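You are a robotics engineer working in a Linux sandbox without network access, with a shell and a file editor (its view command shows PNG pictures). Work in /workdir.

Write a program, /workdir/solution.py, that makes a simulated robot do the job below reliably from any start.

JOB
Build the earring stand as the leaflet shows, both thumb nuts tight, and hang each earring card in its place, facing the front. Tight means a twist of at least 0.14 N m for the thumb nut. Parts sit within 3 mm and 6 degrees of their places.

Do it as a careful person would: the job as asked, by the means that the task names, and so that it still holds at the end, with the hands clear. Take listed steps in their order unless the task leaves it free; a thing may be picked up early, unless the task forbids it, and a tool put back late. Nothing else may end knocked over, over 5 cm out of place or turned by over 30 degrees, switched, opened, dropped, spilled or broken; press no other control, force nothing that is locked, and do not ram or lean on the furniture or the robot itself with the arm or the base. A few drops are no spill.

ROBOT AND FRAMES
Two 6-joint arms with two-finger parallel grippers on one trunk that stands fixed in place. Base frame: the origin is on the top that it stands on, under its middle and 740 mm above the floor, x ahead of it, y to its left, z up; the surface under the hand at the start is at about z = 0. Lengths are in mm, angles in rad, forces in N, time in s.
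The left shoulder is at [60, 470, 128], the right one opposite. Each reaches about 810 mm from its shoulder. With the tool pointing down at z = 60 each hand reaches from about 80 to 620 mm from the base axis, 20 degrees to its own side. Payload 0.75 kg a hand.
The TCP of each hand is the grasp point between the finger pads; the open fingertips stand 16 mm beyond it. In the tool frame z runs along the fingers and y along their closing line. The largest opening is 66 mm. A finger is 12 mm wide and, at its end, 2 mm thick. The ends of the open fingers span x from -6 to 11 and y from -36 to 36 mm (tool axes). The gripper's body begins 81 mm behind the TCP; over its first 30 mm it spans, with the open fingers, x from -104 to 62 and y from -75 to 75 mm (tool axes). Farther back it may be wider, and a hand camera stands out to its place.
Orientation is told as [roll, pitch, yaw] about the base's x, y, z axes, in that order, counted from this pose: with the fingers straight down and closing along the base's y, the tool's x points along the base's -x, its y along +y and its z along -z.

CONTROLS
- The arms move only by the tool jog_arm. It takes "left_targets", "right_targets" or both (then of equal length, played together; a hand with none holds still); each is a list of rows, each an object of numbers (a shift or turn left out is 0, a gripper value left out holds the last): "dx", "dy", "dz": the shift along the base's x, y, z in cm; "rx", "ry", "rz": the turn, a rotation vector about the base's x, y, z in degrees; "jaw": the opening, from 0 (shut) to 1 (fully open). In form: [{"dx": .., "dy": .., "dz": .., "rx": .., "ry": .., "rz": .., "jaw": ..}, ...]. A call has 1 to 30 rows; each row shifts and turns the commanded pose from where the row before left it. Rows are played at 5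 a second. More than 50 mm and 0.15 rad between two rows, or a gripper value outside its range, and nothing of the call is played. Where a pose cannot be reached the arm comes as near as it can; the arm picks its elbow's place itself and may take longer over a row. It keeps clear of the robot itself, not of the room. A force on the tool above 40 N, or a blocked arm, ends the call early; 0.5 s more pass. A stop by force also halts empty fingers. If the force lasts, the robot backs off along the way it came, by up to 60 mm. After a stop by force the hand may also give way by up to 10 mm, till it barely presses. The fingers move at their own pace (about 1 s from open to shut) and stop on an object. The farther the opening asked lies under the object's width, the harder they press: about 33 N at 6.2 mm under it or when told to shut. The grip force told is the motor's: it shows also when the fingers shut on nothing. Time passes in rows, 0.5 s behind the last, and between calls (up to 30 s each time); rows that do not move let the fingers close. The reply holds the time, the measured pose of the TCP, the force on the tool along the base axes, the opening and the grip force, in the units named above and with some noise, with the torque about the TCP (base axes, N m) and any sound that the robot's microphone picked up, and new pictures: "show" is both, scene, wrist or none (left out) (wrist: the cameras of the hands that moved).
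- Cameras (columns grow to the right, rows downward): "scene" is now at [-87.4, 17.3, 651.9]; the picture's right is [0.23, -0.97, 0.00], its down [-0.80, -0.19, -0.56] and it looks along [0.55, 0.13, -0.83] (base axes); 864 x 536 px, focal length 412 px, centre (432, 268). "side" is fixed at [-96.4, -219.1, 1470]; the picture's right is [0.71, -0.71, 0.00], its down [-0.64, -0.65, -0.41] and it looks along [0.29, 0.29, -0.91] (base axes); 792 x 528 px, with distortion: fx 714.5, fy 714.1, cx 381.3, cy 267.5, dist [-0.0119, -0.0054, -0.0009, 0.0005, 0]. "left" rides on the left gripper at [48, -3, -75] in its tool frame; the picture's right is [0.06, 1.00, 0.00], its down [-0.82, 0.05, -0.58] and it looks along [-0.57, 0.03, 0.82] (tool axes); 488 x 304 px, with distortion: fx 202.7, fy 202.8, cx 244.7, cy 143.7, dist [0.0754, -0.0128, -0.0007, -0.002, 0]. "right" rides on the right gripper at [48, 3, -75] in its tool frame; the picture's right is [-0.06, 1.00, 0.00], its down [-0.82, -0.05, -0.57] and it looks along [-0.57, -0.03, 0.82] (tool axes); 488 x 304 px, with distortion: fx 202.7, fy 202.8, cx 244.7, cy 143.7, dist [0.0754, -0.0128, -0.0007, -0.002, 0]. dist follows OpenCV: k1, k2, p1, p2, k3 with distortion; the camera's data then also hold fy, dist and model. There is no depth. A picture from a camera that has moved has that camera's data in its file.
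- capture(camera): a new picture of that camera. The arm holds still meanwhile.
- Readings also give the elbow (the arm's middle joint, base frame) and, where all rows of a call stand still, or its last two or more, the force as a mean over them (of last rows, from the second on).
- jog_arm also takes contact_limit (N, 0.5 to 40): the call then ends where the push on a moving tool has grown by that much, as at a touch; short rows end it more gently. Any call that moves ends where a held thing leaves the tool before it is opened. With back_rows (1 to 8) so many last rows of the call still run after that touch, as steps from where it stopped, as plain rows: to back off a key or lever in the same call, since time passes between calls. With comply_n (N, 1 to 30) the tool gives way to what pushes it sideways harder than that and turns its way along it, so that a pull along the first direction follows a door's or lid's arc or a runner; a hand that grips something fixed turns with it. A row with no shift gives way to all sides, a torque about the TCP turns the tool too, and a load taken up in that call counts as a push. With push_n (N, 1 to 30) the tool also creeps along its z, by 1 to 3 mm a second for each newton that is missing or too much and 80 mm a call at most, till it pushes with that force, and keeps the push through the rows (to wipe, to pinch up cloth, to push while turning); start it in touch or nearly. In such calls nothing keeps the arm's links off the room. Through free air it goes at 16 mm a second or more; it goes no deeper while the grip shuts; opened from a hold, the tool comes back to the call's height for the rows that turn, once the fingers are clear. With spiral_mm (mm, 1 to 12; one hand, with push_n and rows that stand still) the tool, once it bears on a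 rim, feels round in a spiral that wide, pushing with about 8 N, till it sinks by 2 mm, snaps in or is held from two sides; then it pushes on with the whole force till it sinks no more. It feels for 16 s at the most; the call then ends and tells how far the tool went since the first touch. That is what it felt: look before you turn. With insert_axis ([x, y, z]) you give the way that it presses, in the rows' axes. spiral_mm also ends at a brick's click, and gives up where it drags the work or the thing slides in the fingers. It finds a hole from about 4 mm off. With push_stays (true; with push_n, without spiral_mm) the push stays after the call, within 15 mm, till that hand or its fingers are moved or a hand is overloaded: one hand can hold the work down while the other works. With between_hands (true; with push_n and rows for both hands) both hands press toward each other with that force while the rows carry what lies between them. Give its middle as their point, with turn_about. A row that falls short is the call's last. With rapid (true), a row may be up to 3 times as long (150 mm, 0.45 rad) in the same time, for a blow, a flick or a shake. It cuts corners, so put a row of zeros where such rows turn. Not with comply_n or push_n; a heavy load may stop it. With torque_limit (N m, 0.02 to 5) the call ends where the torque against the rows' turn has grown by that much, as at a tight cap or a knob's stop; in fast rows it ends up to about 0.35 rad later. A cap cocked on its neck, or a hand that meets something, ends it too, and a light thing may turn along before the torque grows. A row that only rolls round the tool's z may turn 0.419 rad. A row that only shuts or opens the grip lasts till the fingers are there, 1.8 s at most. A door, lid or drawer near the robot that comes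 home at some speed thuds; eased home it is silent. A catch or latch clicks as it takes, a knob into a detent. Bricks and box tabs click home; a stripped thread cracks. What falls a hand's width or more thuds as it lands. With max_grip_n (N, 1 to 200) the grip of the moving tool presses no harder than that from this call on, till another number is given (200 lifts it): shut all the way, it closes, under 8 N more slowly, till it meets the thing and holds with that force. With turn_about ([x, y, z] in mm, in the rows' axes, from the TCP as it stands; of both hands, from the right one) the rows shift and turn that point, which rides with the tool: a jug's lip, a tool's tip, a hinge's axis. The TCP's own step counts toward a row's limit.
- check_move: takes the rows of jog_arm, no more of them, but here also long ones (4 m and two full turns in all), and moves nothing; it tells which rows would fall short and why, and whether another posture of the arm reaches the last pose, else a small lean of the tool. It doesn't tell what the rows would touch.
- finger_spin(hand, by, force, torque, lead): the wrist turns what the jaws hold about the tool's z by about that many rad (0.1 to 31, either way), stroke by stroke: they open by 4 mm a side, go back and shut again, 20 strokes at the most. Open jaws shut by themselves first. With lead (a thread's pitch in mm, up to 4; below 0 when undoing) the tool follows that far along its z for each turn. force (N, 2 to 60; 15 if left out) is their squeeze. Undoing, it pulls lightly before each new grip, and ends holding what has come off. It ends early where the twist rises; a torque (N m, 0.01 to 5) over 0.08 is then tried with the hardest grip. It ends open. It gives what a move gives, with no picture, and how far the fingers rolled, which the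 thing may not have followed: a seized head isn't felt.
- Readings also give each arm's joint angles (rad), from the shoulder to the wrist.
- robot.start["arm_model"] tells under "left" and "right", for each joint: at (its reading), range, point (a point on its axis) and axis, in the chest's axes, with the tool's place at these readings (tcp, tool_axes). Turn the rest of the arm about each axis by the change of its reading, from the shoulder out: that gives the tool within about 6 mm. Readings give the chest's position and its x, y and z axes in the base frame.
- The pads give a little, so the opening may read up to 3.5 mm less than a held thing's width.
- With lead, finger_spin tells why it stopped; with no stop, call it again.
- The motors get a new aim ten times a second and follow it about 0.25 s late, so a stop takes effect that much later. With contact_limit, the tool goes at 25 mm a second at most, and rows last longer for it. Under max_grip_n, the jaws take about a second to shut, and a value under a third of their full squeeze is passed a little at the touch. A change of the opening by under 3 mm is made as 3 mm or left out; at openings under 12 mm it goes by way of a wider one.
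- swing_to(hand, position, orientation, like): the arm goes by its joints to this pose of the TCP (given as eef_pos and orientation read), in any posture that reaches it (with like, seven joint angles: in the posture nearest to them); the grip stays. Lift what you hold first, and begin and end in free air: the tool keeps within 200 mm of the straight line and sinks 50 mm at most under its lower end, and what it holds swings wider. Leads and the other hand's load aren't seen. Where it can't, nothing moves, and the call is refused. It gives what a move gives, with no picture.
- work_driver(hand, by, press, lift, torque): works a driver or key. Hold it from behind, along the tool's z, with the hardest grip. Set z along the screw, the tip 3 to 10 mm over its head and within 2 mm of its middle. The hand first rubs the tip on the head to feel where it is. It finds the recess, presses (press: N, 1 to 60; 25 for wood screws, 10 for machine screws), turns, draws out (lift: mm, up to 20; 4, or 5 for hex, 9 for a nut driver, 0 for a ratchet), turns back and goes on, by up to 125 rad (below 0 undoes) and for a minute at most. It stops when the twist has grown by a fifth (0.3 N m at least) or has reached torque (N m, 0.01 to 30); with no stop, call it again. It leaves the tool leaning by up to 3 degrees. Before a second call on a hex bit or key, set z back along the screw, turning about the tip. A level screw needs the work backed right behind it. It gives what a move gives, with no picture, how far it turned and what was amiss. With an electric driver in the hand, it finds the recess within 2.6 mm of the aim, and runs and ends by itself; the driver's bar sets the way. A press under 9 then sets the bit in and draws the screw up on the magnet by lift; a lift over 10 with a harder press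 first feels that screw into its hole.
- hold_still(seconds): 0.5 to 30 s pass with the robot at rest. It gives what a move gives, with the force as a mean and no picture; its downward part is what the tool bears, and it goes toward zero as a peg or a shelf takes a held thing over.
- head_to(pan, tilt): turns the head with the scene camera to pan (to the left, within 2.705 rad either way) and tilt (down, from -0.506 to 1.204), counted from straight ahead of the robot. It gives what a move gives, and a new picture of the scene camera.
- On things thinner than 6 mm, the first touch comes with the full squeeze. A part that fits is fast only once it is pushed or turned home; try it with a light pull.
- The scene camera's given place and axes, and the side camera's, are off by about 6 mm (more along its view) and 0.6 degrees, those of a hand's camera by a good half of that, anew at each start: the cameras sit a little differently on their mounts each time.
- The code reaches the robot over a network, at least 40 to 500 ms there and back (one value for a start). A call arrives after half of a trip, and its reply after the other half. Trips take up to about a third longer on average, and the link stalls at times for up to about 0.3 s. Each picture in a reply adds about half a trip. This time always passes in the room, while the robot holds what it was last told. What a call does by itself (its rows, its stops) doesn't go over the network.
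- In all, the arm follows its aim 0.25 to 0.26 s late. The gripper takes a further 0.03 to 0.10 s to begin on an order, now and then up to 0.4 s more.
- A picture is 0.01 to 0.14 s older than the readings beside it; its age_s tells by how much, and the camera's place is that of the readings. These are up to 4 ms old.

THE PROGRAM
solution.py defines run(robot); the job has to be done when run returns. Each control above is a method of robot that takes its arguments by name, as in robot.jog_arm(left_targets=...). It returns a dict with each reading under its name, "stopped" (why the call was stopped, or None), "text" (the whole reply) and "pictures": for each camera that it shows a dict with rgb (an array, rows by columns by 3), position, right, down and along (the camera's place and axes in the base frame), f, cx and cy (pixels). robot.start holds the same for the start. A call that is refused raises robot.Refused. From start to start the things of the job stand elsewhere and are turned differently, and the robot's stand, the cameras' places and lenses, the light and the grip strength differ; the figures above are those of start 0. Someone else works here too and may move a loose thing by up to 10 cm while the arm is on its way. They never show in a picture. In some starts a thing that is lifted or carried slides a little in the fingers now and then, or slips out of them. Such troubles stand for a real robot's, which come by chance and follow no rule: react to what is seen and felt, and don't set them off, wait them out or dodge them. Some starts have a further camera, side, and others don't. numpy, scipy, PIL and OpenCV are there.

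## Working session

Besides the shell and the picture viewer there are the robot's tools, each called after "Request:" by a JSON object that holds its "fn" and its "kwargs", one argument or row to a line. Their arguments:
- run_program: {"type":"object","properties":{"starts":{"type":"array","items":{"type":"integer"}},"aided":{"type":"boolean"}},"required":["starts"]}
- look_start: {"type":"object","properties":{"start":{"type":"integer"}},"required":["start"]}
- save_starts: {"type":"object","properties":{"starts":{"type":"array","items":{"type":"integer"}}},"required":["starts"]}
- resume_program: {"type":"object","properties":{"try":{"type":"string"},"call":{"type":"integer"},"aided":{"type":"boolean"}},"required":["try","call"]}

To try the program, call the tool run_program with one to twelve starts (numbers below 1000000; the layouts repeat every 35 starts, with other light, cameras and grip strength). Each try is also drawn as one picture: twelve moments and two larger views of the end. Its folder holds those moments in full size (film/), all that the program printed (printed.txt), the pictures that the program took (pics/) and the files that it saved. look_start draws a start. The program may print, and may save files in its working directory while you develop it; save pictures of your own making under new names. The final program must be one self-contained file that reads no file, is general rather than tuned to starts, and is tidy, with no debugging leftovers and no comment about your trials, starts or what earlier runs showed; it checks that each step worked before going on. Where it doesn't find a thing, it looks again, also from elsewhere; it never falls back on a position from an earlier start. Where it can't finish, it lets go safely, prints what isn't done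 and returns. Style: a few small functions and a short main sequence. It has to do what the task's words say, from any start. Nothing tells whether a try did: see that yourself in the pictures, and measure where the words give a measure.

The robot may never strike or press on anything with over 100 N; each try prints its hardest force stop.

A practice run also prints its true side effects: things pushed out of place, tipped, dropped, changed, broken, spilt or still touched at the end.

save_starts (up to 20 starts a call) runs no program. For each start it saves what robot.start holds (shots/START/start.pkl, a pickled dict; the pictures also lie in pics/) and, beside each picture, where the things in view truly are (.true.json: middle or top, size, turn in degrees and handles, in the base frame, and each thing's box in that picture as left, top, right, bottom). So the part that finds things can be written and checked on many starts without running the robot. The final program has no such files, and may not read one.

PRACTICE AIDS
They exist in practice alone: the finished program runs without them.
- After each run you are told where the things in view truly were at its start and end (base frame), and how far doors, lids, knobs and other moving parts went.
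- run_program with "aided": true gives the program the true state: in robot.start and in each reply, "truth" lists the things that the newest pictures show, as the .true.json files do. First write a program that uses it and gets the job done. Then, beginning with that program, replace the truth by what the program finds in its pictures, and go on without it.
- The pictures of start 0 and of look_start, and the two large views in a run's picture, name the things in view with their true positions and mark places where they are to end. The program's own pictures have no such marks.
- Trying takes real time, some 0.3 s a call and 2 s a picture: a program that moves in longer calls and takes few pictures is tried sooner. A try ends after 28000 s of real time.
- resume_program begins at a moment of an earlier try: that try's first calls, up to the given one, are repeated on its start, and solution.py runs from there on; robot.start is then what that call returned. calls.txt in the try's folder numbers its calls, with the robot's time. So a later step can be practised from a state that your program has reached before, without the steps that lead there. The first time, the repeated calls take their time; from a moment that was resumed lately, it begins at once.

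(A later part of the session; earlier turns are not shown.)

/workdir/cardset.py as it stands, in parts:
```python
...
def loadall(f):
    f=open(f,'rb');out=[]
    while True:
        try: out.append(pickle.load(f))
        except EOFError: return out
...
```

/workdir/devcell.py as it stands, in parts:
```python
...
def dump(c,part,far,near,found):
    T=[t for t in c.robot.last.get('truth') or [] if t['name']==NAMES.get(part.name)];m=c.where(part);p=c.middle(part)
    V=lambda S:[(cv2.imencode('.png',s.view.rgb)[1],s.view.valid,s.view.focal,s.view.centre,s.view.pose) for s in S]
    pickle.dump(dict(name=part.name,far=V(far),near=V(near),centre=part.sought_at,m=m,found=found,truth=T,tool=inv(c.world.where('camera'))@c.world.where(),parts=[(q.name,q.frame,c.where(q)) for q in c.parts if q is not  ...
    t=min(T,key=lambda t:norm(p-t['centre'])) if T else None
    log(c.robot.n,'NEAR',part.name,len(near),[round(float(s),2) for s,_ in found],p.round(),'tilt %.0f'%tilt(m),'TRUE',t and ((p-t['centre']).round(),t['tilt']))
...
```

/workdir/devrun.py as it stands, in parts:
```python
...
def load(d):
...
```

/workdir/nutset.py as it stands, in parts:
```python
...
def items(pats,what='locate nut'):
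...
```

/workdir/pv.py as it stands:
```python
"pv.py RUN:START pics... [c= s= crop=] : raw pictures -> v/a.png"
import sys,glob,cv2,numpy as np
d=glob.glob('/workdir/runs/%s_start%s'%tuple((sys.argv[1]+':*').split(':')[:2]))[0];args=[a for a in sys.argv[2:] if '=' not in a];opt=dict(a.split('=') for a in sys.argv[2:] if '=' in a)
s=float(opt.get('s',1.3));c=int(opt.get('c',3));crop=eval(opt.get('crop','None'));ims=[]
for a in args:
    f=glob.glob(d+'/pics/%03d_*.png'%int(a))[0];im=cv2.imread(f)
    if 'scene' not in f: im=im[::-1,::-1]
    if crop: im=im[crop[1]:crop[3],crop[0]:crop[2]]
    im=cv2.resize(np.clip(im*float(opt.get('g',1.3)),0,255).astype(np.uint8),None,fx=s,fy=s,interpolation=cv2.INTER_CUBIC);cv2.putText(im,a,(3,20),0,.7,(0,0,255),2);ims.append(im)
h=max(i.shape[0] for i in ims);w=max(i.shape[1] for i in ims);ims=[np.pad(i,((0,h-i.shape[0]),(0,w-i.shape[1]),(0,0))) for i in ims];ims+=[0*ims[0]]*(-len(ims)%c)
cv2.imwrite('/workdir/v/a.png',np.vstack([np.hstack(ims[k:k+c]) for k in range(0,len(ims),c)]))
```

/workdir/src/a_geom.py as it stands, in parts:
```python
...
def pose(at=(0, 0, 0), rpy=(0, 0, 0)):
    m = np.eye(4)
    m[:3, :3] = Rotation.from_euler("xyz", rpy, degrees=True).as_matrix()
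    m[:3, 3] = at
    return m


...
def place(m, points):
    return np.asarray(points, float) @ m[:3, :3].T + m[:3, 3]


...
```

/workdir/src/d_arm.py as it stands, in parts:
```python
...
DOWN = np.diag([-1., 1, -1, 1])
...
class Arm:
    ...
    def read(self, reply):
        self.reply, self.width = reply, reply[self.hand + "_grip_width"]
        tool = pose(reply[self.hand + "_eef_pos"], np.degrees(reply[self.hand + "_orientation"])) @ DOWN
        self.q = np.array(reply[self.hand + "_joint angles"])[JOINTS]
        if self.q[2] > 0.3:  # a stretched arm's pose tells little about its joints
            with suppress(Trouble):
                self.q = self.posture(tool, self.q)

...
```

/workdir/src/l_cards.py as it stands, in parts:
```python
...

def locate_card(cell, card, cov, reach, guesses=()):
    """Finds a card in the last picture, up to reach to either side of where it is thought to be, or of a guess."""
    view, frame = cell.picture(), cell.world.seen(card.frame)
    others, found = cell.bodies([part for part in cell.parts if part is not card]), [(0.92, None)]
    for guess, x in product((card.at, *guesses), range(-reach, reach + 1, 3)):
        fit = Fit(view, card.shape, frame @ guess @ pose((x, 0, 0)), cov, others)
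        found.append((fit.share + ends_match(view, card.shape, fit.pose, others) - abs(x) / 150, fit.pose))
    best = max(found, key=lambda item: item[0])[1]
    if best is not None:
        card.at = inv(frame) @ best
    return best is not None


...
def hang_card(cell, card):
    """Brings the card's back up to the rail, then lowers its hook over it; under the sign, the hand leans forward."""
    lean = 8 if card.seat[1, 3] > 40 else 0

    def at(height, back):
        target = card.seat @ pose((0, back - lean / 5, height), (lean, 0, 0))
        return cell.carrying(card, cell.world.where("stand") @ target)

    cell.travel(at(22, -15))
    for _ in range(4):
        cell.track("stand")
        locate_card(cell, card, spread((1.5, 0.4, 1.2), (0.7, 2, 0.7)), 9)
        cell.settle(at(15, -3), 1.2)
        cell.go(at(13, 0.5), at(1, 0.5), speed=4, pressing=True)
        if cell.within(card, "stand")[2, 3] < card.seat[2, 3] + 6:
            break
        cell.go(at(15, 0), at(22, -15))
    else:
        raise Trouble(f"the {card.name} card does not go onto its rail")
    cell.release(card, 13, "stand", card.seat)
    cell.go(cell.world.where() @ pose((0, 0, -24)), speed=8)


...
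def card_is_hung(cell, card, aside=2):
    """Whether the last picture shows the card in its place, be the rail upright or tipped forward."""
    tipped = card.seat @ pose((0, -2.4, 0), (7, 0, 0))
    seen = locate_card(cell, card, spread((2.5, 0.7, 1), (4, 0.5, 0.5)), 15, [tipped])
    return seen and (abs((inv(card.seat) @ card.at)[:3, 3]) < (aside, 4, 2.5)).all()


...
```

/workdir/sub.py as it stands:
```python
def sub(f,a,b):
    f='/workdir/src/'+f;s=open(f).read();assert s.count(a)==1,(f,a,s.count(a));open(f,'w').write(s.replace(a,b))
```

```bash
cd /workdir && python3 - <<'E'
from sub import sub
sub('l_cards.py','def locate_card(cell, card, cov, reach, guesses=()):','def locate_card(cell, card, cov, reach, least=0.92, guesses=()):')
sub('l_cards.py','[(0.92, None)]','[(least, None)]')
sub('l_cards.py','(0.7, 2, 0.7)), 9)','(0.7, 2, 0.7)), 9, 0.75)')
sub('l_cards.py','15, [tipped])','15, guesses=[tipped])')
E
cat drops.py; grep -l "left the tool" runs/0[2-4]*/log.txt runs/047*/printed.txt | tr '\n' ' '; cat exp_vise.py
```

```text
from dev import *
from devrun import load
for d in sorted(sum([glob.glob('runs/%s_*'%a) for a in sys.argv[1:]],[])):
    if not os.path.exists(d+'/rec.pkl'): continue
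    L=load(d);g=None;k=0
    for n,r in enumerate(L):
        if 'left_eef_pos' not in r: continue
        rows=r['kw'].get('left_targets') or []
        if any(x.get('jaw')==0 for x in rows) and not any('rz' in x for x in rows): g=r;gn=n
        if r.get('stopped') and 'left the tool' in r['stopped']:
            p=[q for q in L[:n] if 'left_eef_pos' in q][-1];row=int(r['stopped'].split()[3])
            c=np.cumsum([[x.get(a,0)*10 for a in ('dx','dy','dz')] for x in rows],0)
            print(d[5:],n,'w',g['left_grip_width'],'gripped',gn,g['left_eef_pos'],'t',g['time'],'| call from',p['left_eef_pos'],p['time'],'row',row,'/',len(rows),'to',r['left_eef_pos'],r['time'],'dist',np.round(np.array(r['left_eef_pos'])-g['left_eef_pos']))
runs/020_start0/log.txt runs/026_start2/log.txt runs/027_start1/log.txt runs/027_start10/log.txt runs/027_start4/log.txt runs/031_start1/log.txt runs/031_start2/log.txt runs/031_start4/log.txt runs/031_start9/log.txt runs/032_start12/log.txt runs/032_start7/log.txt runs/032_start9/log.txt runs/034_start19/log.txt runs/034_start24/log.txt runs/035_start13/log.txt runs/035_start29/log.txt runs/035_start30/log.txt runs/035_start32/log.txt runs/035_start34/log.txt runs/035_start7/log.txt runs/039_start38/log.txt runs/040_start41/log.txt runs/045_start12/log.txt runs/045_start29/log.txt runs/045_start4/log.txt runs/045_start7/log.txt runs/047_start78/printed.txt runs/047_start80/printed.txt "dev: injected drops at the given steps, with recovery"
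from devcell import *
import devcell,traceback
INJ={'on':None}
_travel=Cell.travel
def travel(c,target,jaw=None,**k):
    if INJ['on'] is not None and any(p.frame=='tool' for p in c.parts): INJ['now']=INJ['on'];INJ['on']=None
    return _travel(c,target,jaw,**k)
Cell.travel=travel
_fol=Arm.follow
def follow(a,path,*b,**k):
    if INJ.get('now') is not None:
        d=np.cumsum(norm(np.diff([a.chain(q)[0][:3,3] for q in [a.goal,*path]],axis=0),axis=1))
        j=min(int(np.searchsorted(d,INJ['now'])),len(path)-3);INJ['now']=None
        rows=a.rows(path[:j+4])+[{}]*3
        j=max(j-1,0);rows[j].update(opening(a.width+10));rows[min(j+5,len(rows)-1)].update(opening(0))
        a.send(rows+[{}]*4);a.goal=a.q
        raise Trouble('injected drop')
    return _fol(a,path,*b,**k)
Arm.follow=follow
def main(robot,plan):
    "plan: start -> (steps, {step: mm along the travel})"
    s=int(os.getcwd().split('start')[-1]);ks,drop=plan[s]
    def before(c,k): INJ['on']=drop.get(k)
    devcell.main(robot,ks=ks,before=before,TRIES=4)
```

```bash
cd /workdir && export OMP_NUM_THREADS=1 OPENBLAS_NUM_THREADS=1 && cat > t84.py <<'E'
"where real drops landed, in the stand's frame"
from cardset import *
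for f in sorted(glob.glob('runs/0[34]*/log.txt')):
    if 'left the tool' not in open(f).read(): continue
    d=f[:-8];R=loadall(d+'/rec.pkl');R=[(a,b,{k:v for k,v in c.items() if k!='pictures'}) for a,b,c in R];g=None
    for n,(name,kw,r) in enumerate(R):
        if 'left_eef_pos' not in r: continue
        rows=kw.get('left_targets') or []
        if any(x.get('jaw')==0 for x in rows) and not any('rz' in x for x in rows): g=r
        if r.get('stopped') and 'left the tool' in r['stopped'] and g and 6<g['left_grip_width']<9:
            T=[q[2]['truth'] for q in R[n+1:n+14] if q[2].get('truth')]
            B=[t for q in R[max(n-30,0):n+14] for t in q[2].get('truth') or [] if t['name']=='earring stand base']
            if not B: continue
            S=inv(pose(B[-1]['centre'][:2]+[0],(0,0,B[-1]['yaw'])))
            fallen={tuple(place(S,t['centre']).round()) for tt in T[:6] for t in tt if t['name']=='earring card' and (t.get('tilt') or 0)>20}
            print(d[5:],n,'grip',place(S,g['left_eef_pos']).round(),'stop',place(S,r['left_eef_pos']).round(),r['stopped'].split()[3],'/',len(rows),'yaw',B[-1]['yaw'],'fallen',[np.array(x).astype(int).tolist() for x in fallen][:3])
E
python3 t84.py
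```

```text
031_start1 599 grip [ 170. -197.   63.] stop [  3. -25. 131.] 20 / 21 yaw -85.0 fallen [[8, -60, 21]]
031_start2 564 grip [-27. 293.  70.] stop [-10. 213. 134.] 8 / 25 yaw -177.0 fallen [[-21, 245, 21]]
032_start7 296 grip [225.  57.  68.] stop [-77. -32. 190.] 15 / 21 yaw -87.0 fallen [[-299, -179, 5]]
032_start9 296 grip [211.  73.  74.] stop [210.  73.  99.] 6 / 6 yaw -89.0 fallen [[214, 84, 17], [59, -62, 23], [-111, -69, 15]]
034_start19 225 grip [241. 265.  62.] stop [241. 266.  79.] 5 / 6 yaw -180.0 fallen [[41, 104, 12], [141, 98, 3], [89, 131, 16]]
035_start13 493 grip [-169. -255.   71.] stop [-169. -255.   84.] 4 / 7 yaw 101.0 fallen []
035_start30 463 grip [ -3.  52. 153.] stop [  0.  44. 170.] 3 / 3 yaw -94.0 fallen []
035_start32 478 grip [ 247. -217.   68.] stop [123. -82. 140.] 8 / 17 yaw -96.0 fallen [[173, -297, 5], [261, -251, 5], [-46, 71, 19]]
035_start34 515 grip [-176. -149.   70.] stop [-124.  -85.  115.] 12 / 29 yaw 85.0 fallen [[-140, -102, 14]]
039_start38 658 grip [ 236. -109.   67.] stop [165. -64. 139.] 6 / 13 yaw -93.0 fallen [[267, -92, 23]]
039_start38 703 grip [212. -65.  68.] stop [165. -42. 141.] 5 / 12 yaw -93.0 fallen [[260, -66, 23], [142, 5, 3]]
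045_start12 464 grip [ 268. -148.   65.] stop [ 55.  33. 175.] 16 / 16 yaw -81.0 fallen [[48, 34, 21]]
045_start29 717 grip [ 54. 231.  67.] stop [ -33. -464.  271.] 16 / 16 yaw -174.0 fallen [[-16, -368, -737]]
045_start4 561 grip [ 161. -124.   67.] stop [ 30. -22. 178.] 8 / 12 yaw -95.0 fallen [[26, -71, 21]]
045_start7 695 grip [ 63.  47. 163.] stop [-30. -38. 200.] 17 / 19 yaw -89.0 fallen [[-131, -135, 5]]
045_start7 1011 grip [ 159. -170.  289.] stop [ 159. -178.  294.] 1 / 0 yaw -89.0 fallen []
```

```bash
cd /workdir && export OMP_NUM_THREADS=1 OPENBLAS_NUM_THREADS=1 && cat > t85.py <<'E'
"grip force against the twist read while wrenching"
from cardset import *
rows=[]
for d in sorted(glob.glob('runs/039_*')+glob.glob('runs/04[256]_*')):
    R=[(a,b,{k:v for k,v in c.items() if k!='pictures'}) for a,b,c in loadall(d+'/rec.pkl')]
    free=[];strokes=[];F=[];cur=None
    for name,kw,r in R:
        t=kw.get('left_targets') or []
        if not t or not 19.7<r['left_grip_width']<22.5:
            cur=None;continue
        turn=sum(x.get('rz',0) for x in t)
        if abs(sum(x.get('dx',0) for x in t))+abs(sum(x.get('dz',0) for x in t))>0: continue
        tool=pose(r['left_eef_pos'],np.degrees(r['left_orientation']))@DOWN;tw=-tool[:3,2]@r['left_torque']
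        if 'torque_limit' in kw and not r['stopped']: free.append(tw);F.append(r['left_finger_force'])
        elif -5<turn<-1 and 'torque_limit' not in kw:
            if cur is None: cur=[];strokes.append(cur)
            cur.append(tw)
    f=np.median(free);full=[np.array(s)-f for s in strokes if len(s)>8 and max(s)-f>.08]
    rows.append((np.median(F),d[5:],f,np.std(free),[round(float(np.convolve(s,(.5,.5)).max()),2) for s in full],[round(float(np.mean(s[3:])),2) for s in full],full))
pickle.dump(rows,open('t85.pkl','wb'))
for r in sorted(rows,key=lambda r:r[0]): print('%.1f %s free %.3f sd %.3f'%r[:4],'peak',*r[4][:6],'mean',*r[5][:6])
E
python3 t85.py
```

```text
19.9 039_start41 free 0.045 sd 0.020 peak 0.11 0.11 0.12 0.14 0.17 0.14 mean 0.06 0.07 0.08 0.08 0.08 0.06
20.9 042_start58 free 0.050 sd 0.021 peak 0.15 0.18 0.14 0.15 mean 0.09 0.1 0.1 0.1
21.0 042_start54 free 0.042 sd 0.023 peak 0.18 0.19 0.16 0.17 mean 0.11 0.12 0.13 0.11
22.1 046_start65 free 0.059 sd 0.020 peak 0.13 0.13 0.13 0.13 0.15 0.14 mean 0.08 0.08 0.08 0.07 0.07 0.07
23.0 039_start39 free 0.042 sd 0.021 peak 0.18 0.18 0.2 0.17 mean 0.13 0.12 0.11 0.11
23.9 039_start44 free 0.049 sd 0.021 peak 0.24 0.22 0.2 0.23 mean 0.12 0.14 0.13 0.15
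24.1 042_start48 free 0.057 sd 0.022 peak 0.17 0.16 0.14 0.17 mean 0.12 0.11 0.1 0.1
25.9 039_start42 free 0.053 sd 0.028 peak 0.16 0.17 0.19 0.16 mean 0.1 0.1 0.11 0.08
25.9 042_start51 free 0.044 sd 0.024 peak 0.19 0.16 0.16 0.16 mean 0.1 0.08 0.09 0.09
26.0 042_start49 free 0.033 sd 0.023 peak 0.24 0.2 0.2 0.2 mean 0.19 0.15 0.15 0.14
26.1 045_start4 free 0.057 sd 0.023 peak 0.17 0.19 0.17 0.17 mean 0.13 0.1 0.09 0.07
28.0 039_start40 free 0.051 sd 0.023 peak 0.19 0.18 0.19 0.22 mean 0.11 0.13 0.16 0.14
28.0 039_start45 free 0.051 sd 0.021 peak 0.22 0.23 0.22 0.21 mean 0.18 0.14 0.18 0.15
28.0 045_start16 free 0.046 sd 0.023 peak 0.19 0.17 0.22 0.2 mean 0.11 0.12 0.14 0.14
28.0 045_start17 free 0.051 sd 0.023 peak 0.23 0.22 0.13 0.26 0.24 mean 0.16 0.14 0.09 0.17 0.17
28.0 046_start60 free 0.053 sd 0.026 peak 0.19 0.19 0.17 0.23 mean 0.13 0.12 0.14 0.12
28.1 039_start37 free 0.050 sd 0.024 peak 0.21 0.19 0.21 0.27 mean 0.12 0.12 0.14 0.13
28.1 045_start1 free 0.047 sd 0.024 peak 0.18 0.2 0.23 0.17 mean 0.12 0.1 0.11 0.1
30.0 042_start56 free 0.042 sd 0.025 peak 0.18 0.23 0.2 0.24 mean 0.14 0.17 0.17 0.16
30.0 045_start2 free 0.043 sd 0.024 peak 0.24 0.24 0.21 0.22 mean 0.15 0.16 0.19 0.14
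30.9 042_start52 free 0.051 sd 0.027 peak 0.21 0.23 0.17 0.22 mean 0.13 0.15 0.12 0.17
32.0 046_start63 free 0.044 sd 0.023 peak 0.25 0.26 0.26 0.23 mean 0.2 0.15 0.16 0.17
32.9 042_start55 free 0.049 sd 0.021 peak 0.21 0.2 0.18 0.21 mean 0.12 0.12 0.11 0.12
32.9 046_start61 free 0.043 sd 0.024 peak 0.21 0.23 0.23 0.24 mean 0.17 0.15 0.15 0.15
33.0 039_start43 free 0.045 sd 0.023 peak 0.18 0.23 0.21 0.22 mean 0.11 0.13 0.15 0.12
33.0 039_start35 free 0.052 sd 0.025 peak 0.23 0.21 0.22 0.25 mean 0.15 0.12 0.15 0.15
33.0 039_start36 free 0.050 sd 0.022 peak 0.26 0.25 0.22 0.23 mean 0.2 0.17 0.15 0.15
33.0 039_start38 free 0.049 sd 0.024 peak 0.21 0.23 0.27 0.25 mean 0.13 0.16 0.18 0.15
nan 039_start53 free nan sd nan peak mean
32.9 045_start12 free 0.048 sd 0.023 peak 0.19 0.25 0.25 0.27 mean 0.14 0.17 0.19 0.16
32.9 045_start13 free 0.051 sd 0.023 peak 0.2 0.24 0.21 0.2 mean 0.14 0.13 0.17 0.12
33.0 042_start53 free 0.041 sd 0.022 peak 0.23 0.24 0.23 0.23 mean 0.17 0.14 0.17 0.15
33.0 042_start57 free 0.054 sd 0.021 peak 0.22 0.27 0.28 mean 0.15 0.21 0.18
33.0 045_start10 free 0.050 sd 0.026 peak 0.24 0.25 0.17 0.24 mean 0.18 0.17 0.12 0.15
33.0 045_start29 free 0.039 sd 0.023 peak 0.23 0.23 0.22 0.23 mean 0.14 0.15 0.19 0.16
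33.0 045_start34 free 0.042 sd 0.024 peak 0.24 0.25 0.21 0.26 mean 0.15 0.14 0.14 0.17
33.0 045_start7 free 0.050 sd 0.025 peak 0.21 0.2 0.21 0.24 mean 0.15 0.13 0.15 0.11
33.0 045_start9 free 0.049 sd 0.022 peak 0.19 0.28 mean 0.15 0.18
33.0 046_start29 free 0.043 sd 0.024 peak 0.21 0.23 0.25 0.23 mean 0.15 0.16 0.18 0.15
33.0 046_start62 free 0.049 sd 0.022 peak 0.22 0.24 0.23 0.27 mean 0.17 0.15 0.18 0.14
33.0 046_start67 free 0.041 sd 0.024 peak 0.19 0.23 0.21 0.24 mean 0.11 0.13 0.12 0.15
33.0 046_start68 free 0.037 sd 0.024 peak 0.26 0.3 0.29 0.28 mean 0.24 0.2 0.22 0.19
33.0 046_start7 free 0.041 sd 0.025 peak 0.22 0.24 0.24 0.25 mean 0.17 0.16 0.16 0.12
33.1 042_start47 free 0.048 sd 0.020 peak 0.22 0.25 mean 0.15 0.18
33.1 042_start50 free 0.041 sd 0.023 peak 0.16 0.26 0.24 0.24 mean 0.12 0.16 0.18 0.14
33.1 046_start59 free 0.054 sd 0.024 peak 0.22 0.24 0.25 0.23 mean 0.17 0.15 0.13 0.14
33.1 046_start64 free 0.046 sd 0.023 peak 0.23 0.22 0.24 mean 0.15 0.19 0.16
33.1 046_start66 free 0.048 sd 0.023 peak 0.28 0.27 0.23 0.25 mean 0.23 0.17 0.15 0.15
numpy/_core/fromnumeric.py:3860: RuntimeWarning: Mean of empty slice.
  return _methods._mean(a, axis=axis, dtype=dtype,
numpy/_core/_methods.py:144: RuntimeWarning: invalid value encountered in scalar divide
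  ret = ret.dtype.type(ret / rcount)
numpy/_core/_methods.py:222: RuntimeWarning: Degrees of freedom <= 0 for slice
  ret = _var(a, axis=axis, dtype=dtype, out=out, ddof=ddof,
numpy/_core/_methods.py:180: RuntimeWarning: invalid value encountered in divide
  arrmean = um.true_divide(arrmean, div, out=arrmean,
numpy/_core/_methods.py:214: RuntimeWarning: invalid value encountered in scalar divide
  ret = ret.dtype.type(ret / rcount)
```

```bash
cd /workdir && cat exp40.py | head -70; ls -d runs/040*; for d in runs/040*; do echo $d; grep -i "limit\|peak" $d/log.txt | head -40 | cut -c1-150; cat $d/printed.txt | head -20 | cut -c1-250; done
```

```text
import os
from devcell import *
import devcell
def nut_exp(c):
    S=steps(c)
    for k in (0,1): attempt(c,*S[k][1:])
    nut,x=S[2][2:];take_nut(c,nut);start_nut(c,nut,x);run_nut_down(c,nut,x);arm=c.arm
    mid=np.mean(stroke_ends(c,x))+22;out=[]
    def centre(off,z,side):
        at=lambda:c.world.where('stand')@pose((x,STUD_Y,TOP+FOOT),(0,0,mid))@hand_at((-off,side,z))
        arm.grip(32);c.go(at());c.track('stand');c.settle(at(),1.3);arm.send(arm.relax());return arm.goal[5]
    for name,rate,off,z in (('r3',3,0,4),('r8',8,0,4),('r22',22,0,4),('low',8,0,1.5),('high',8,0,8),('off+',8,2.5,4),('off-',8,-2.5,4),('r8',8,0,4)):
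        res=''
        for lim in np.arange(.12,.31,.02):
            st=centre(off,z,0);arm.grip(0);hit=not arm.send(arm.roll(st-np.radians(44),rate),torque_limit=float(lim));res+='+' if hit else '-'
            log(c.robot.n,'TEST',name,round(lim,2),hit,arm.width,round(arm.twist(),2))
            if res.endswith('--'): break
        out.append(name+':'+res)
    print(out)
    for tq in (.14,.18):
        centre(0,4,0);r=c.robot.finger_spin(hand='left',by=.6,force=60,torque=tq);arm.read(r);arm.restart();print(r['text'][:330].replace('\n','|'))
def card_exp(c):
    fetch_tray(c);arm=c.arm;out={}
    cards=[p for p in c.parts if p.name in CARDS]
    def tops(): return np.array([t['centre'] for t in c.robot.capture(camera='left').get('truth') or [] if t['name']=='earring card'])
    for card in (cards[7],cards[1]):
      for way in 'ABC':
        for roll,yaw in ((0,0),(3,0),(-3,0),(0,3),(0,-3)):
            grip=card_grip(c,card,card_seat(1,1))
            c.travel(raised(c.where(card)@grip,22),jaw=26);c.track('tray')
            c.locate(card,moved(spread((3,.3,.4),(4,.3,.3)),pose((0,-3,-44))),.4)
            target=upright(c.where(card))@pose(rpy=(roll,0,yaw))@grip
            c.settle(raised(target,10),1.5);c.settle(target,1.2);arm.grip(0,4 if way=='B' else 200);w=arm.width
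            here=c.world.where();tips=here@inv(TIP)
            if way=='C': c.go(*[raised(tips@pose(rpy=(0,0,a))@TIP,h) for h,a in ((2,3),(4,-3),(6,3),(8,-3),(9,0))],speed=2,pressing=True)
            else: c.go(raised(here,9),speed=3,pressing=True)
            dz=c.world.where()[2,3]-here[2,3];T=tops();z=np.sort(T[:,2])[::-1] if len(T)>1 else [0,0]
            log(c.robot.n,'TEST',way,roll,yaw,w,round(dz,1),z,arm.reply['left_force'])
            out.setdefault(way,[]).append(int(z[1]-31))
            c.go(raised(here,-1),speed=4,pressing=True);arm.grip(26);c.go(raised(c.world.where(),15))
    print(out)
def main(robot):
    import traceback
    dev.print=lambda *a:log(*a);dev.d6=d6;dev.TRIES=3
    try:
        c=Cell(watch(Rec(robot)));survey(c);s=os.getcwd().split('start')[-1]
        if s=='41': nut_exp(c)
        elif s!='53': card_exp(c)
    except Exception as e: log(traceback.format_exc());print('CRASH',repr(e))
runs/040_start37
runs/040_start38
runs/040_start41
runs/040_start53
runs/040_start37
{'A': [0, 0, 0, 0, 5, 0, 0, 0, 2, 5], 'B': [0, 0, 0, 0, 0, 0, 0, 0, 0, 3], 'C': [0, 0, 0, 0, 0, 0, 0, 0, 0, 0]}
runs/040_start38
{'A': [0, 0, 0, 0, 5, 0, 0, 0, 5, 4], 'B': [0, 0, 0, 0, 5, 0, 0, 0, 0, 0], 'C': [0, 0, 0, 0, 0, 0, 0, 0, 0, 0]}
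runs/040_start41
['r3:+++--', 'r8:+-+--', 'r22:+--', 'low:+--', 'high:--', 'off+:+--', 'off-:++++-++--', 'r8:++++--']
time: 705.8|left_eef_pos: [478.4, 148.2, 43.5]|left_orientation: [0.017, -0.012, -1.065]|left_force: [-1.4, 0.4, -0.4]|left_mean force: [-0.22, 0.29, -0.14]|left_torque: [-0.03, 0.0, -0.01]|left_grip_width: 32.8|left_finger_force: 0.1|left_joint angl
time: 725.3|left_eef_pos: [478.7, 148.5, 44.5]|left_orientation: [0.018, -0.009, -1.128]|left_force: [2.3, -0.1, 0.4]|left_mean force: [1.06, -0.5, 0.15]|left_torque: [0.01, 0.05, -0.03]|left_grip_width: 33.0|left_finger_force: 0.1|left_joint angles:
runs/040_start53
```

```bash
cd /workdir && export OMP_NUM_THREADS=1 OPENBLAS_NUM_THREADS=1 && python3 - <<'E'
import pickle,numpy as np
R=pickle.load(open('t85.pkl','rb'))
for r in R:
    if r[1] in('046_start65','042_start54','046_start68','042_start51'):
        print(r[1],round(r[0],1))
        for s in r[6][:5]: print('  ',*['%3d'%round(100*x) for x in s])
E
```

```text
042_start51 25.9
     8  10   6   5   0   3   5   5  15  11  17  21  18
    12  15  16  15  13   8   8   1  -1   3   6  10  15
    13  16  15  13  18  10  15   8  10   2   1   7  10
     0   5  15  10  19  13  16  12  11   8   1  -1   7
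042_start54 21.0
    10   8  12  15   9   5   7   5   8  11  14  15  22
    11  11  17  19  19  13   9  11  10   7   3  14  15
    10   6   5   7  12  10  15  11  16  16  15  11  12
    10  14  14   8   8  10  -1  13  15  15  19   6  15
046_start65 22.1
    12  12   9  13  12   6   6   2   2   5   8  11  11
     7  11  13  13  10  13   9   7   7   0  -3   8  12
     3   4  12  12  11  13  12   7  10  -1   0   4   7
     1   5   8  14  11  13  14   8   5   4   3  -3   5
     2   0   4  14  17  10  12   4   4   4  -1  -2   3
046_start68 33.0
    11  14  16  20  24  17  28  25  26  27  23  26  23
    27  29  22  19  21  18  15   9  19  20  30  30
     6  14   7  17  19  17  19  22  29  28
    32  21  20  22  15  15  12  11  20  25  31
```

```bash
cd /workdir && ls && wc -l src/*.py
```

```text
__pycache__
a51.pkl
b51.pkl
basefits.pkl
batch.py
build.py
cal0.py
cal1.py
cal2.py
cal3.py
cal4.py
cal5.py
cal6.py
carderr.py
cardset.pkl
cardset.py
cardtr.py
dev.py
devcell.py
devrun.py
drops.py
dropset.py
dropview.py
exlib.py
exp.py
exp40.py
exp_pull.py
exp_resign.py
exp_tilt.py
exp_vise.py
far.txt
found.pkl
found_far.pkl
found_gt.pkl
fr1.py
fr2.py
fr3.py
fr4.py
fr5.py
fr6.py
gather.py
geo.py
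gt.pkl
judge.py
lay.py
layouts.pkl
lg.py
lifts.py
mkgt.py
mock.py
mont.py
names.py
nutset.py
obs0.pkl
ov.py
pics
pv.py
rackfit.pkl
runs
shots
simlay.py
slides.py
sol.sh
solution.py
solution_041.py
solution_047.py
src
src_032
src_034
src_036
src_038
src_039
src_042
src_046
start0
sub.py
t1.py
t10.py
t11.py
t12.py
t13.py
t14.py
t15.py
t16.py
t17.py
t18.py
t19.py
t2.py
t20.py
t21.py
t22.py
t3.py
t30.py
t31.py
t32.py
t33.py
t34.py
t35.py
t4.py
t40.py
t41.py
t42.py
t5.py
t50.py
t51.py
t52.py
t6.py
t60.py
t61.py
t62.py
t63.py
t7.py
t70.py
t71.py
t72.py
t73.py
t74.py
t75.py
t8.py
t80.pkl
t80.py
t81.py
t82.py
t83.pkl
t83.py
t84.py
t85.pkl
t85.py
t9.py
tilth.py
tilts.py
tr.py
trayerr.py
v
zoom.py
zt.py
   132 src/a_geom.py
   102 src/b_parts.py
   185 src/c_view.py
    71 src/c_wsearch.py
   194 src/d_arm.py
    78 src/e_world.py
   241 src/f_cell.py
   103 src/g_survey.py
    45 src/h_sides.py
   121 src/i_nuts.py
   108 src/j_bars.py
    79 src/k_tray.py
   115 src/l_cards.py
   212 src/m_search.py
   191 src/n_vise.py
   168 src/p_main.py
  2145 total
```

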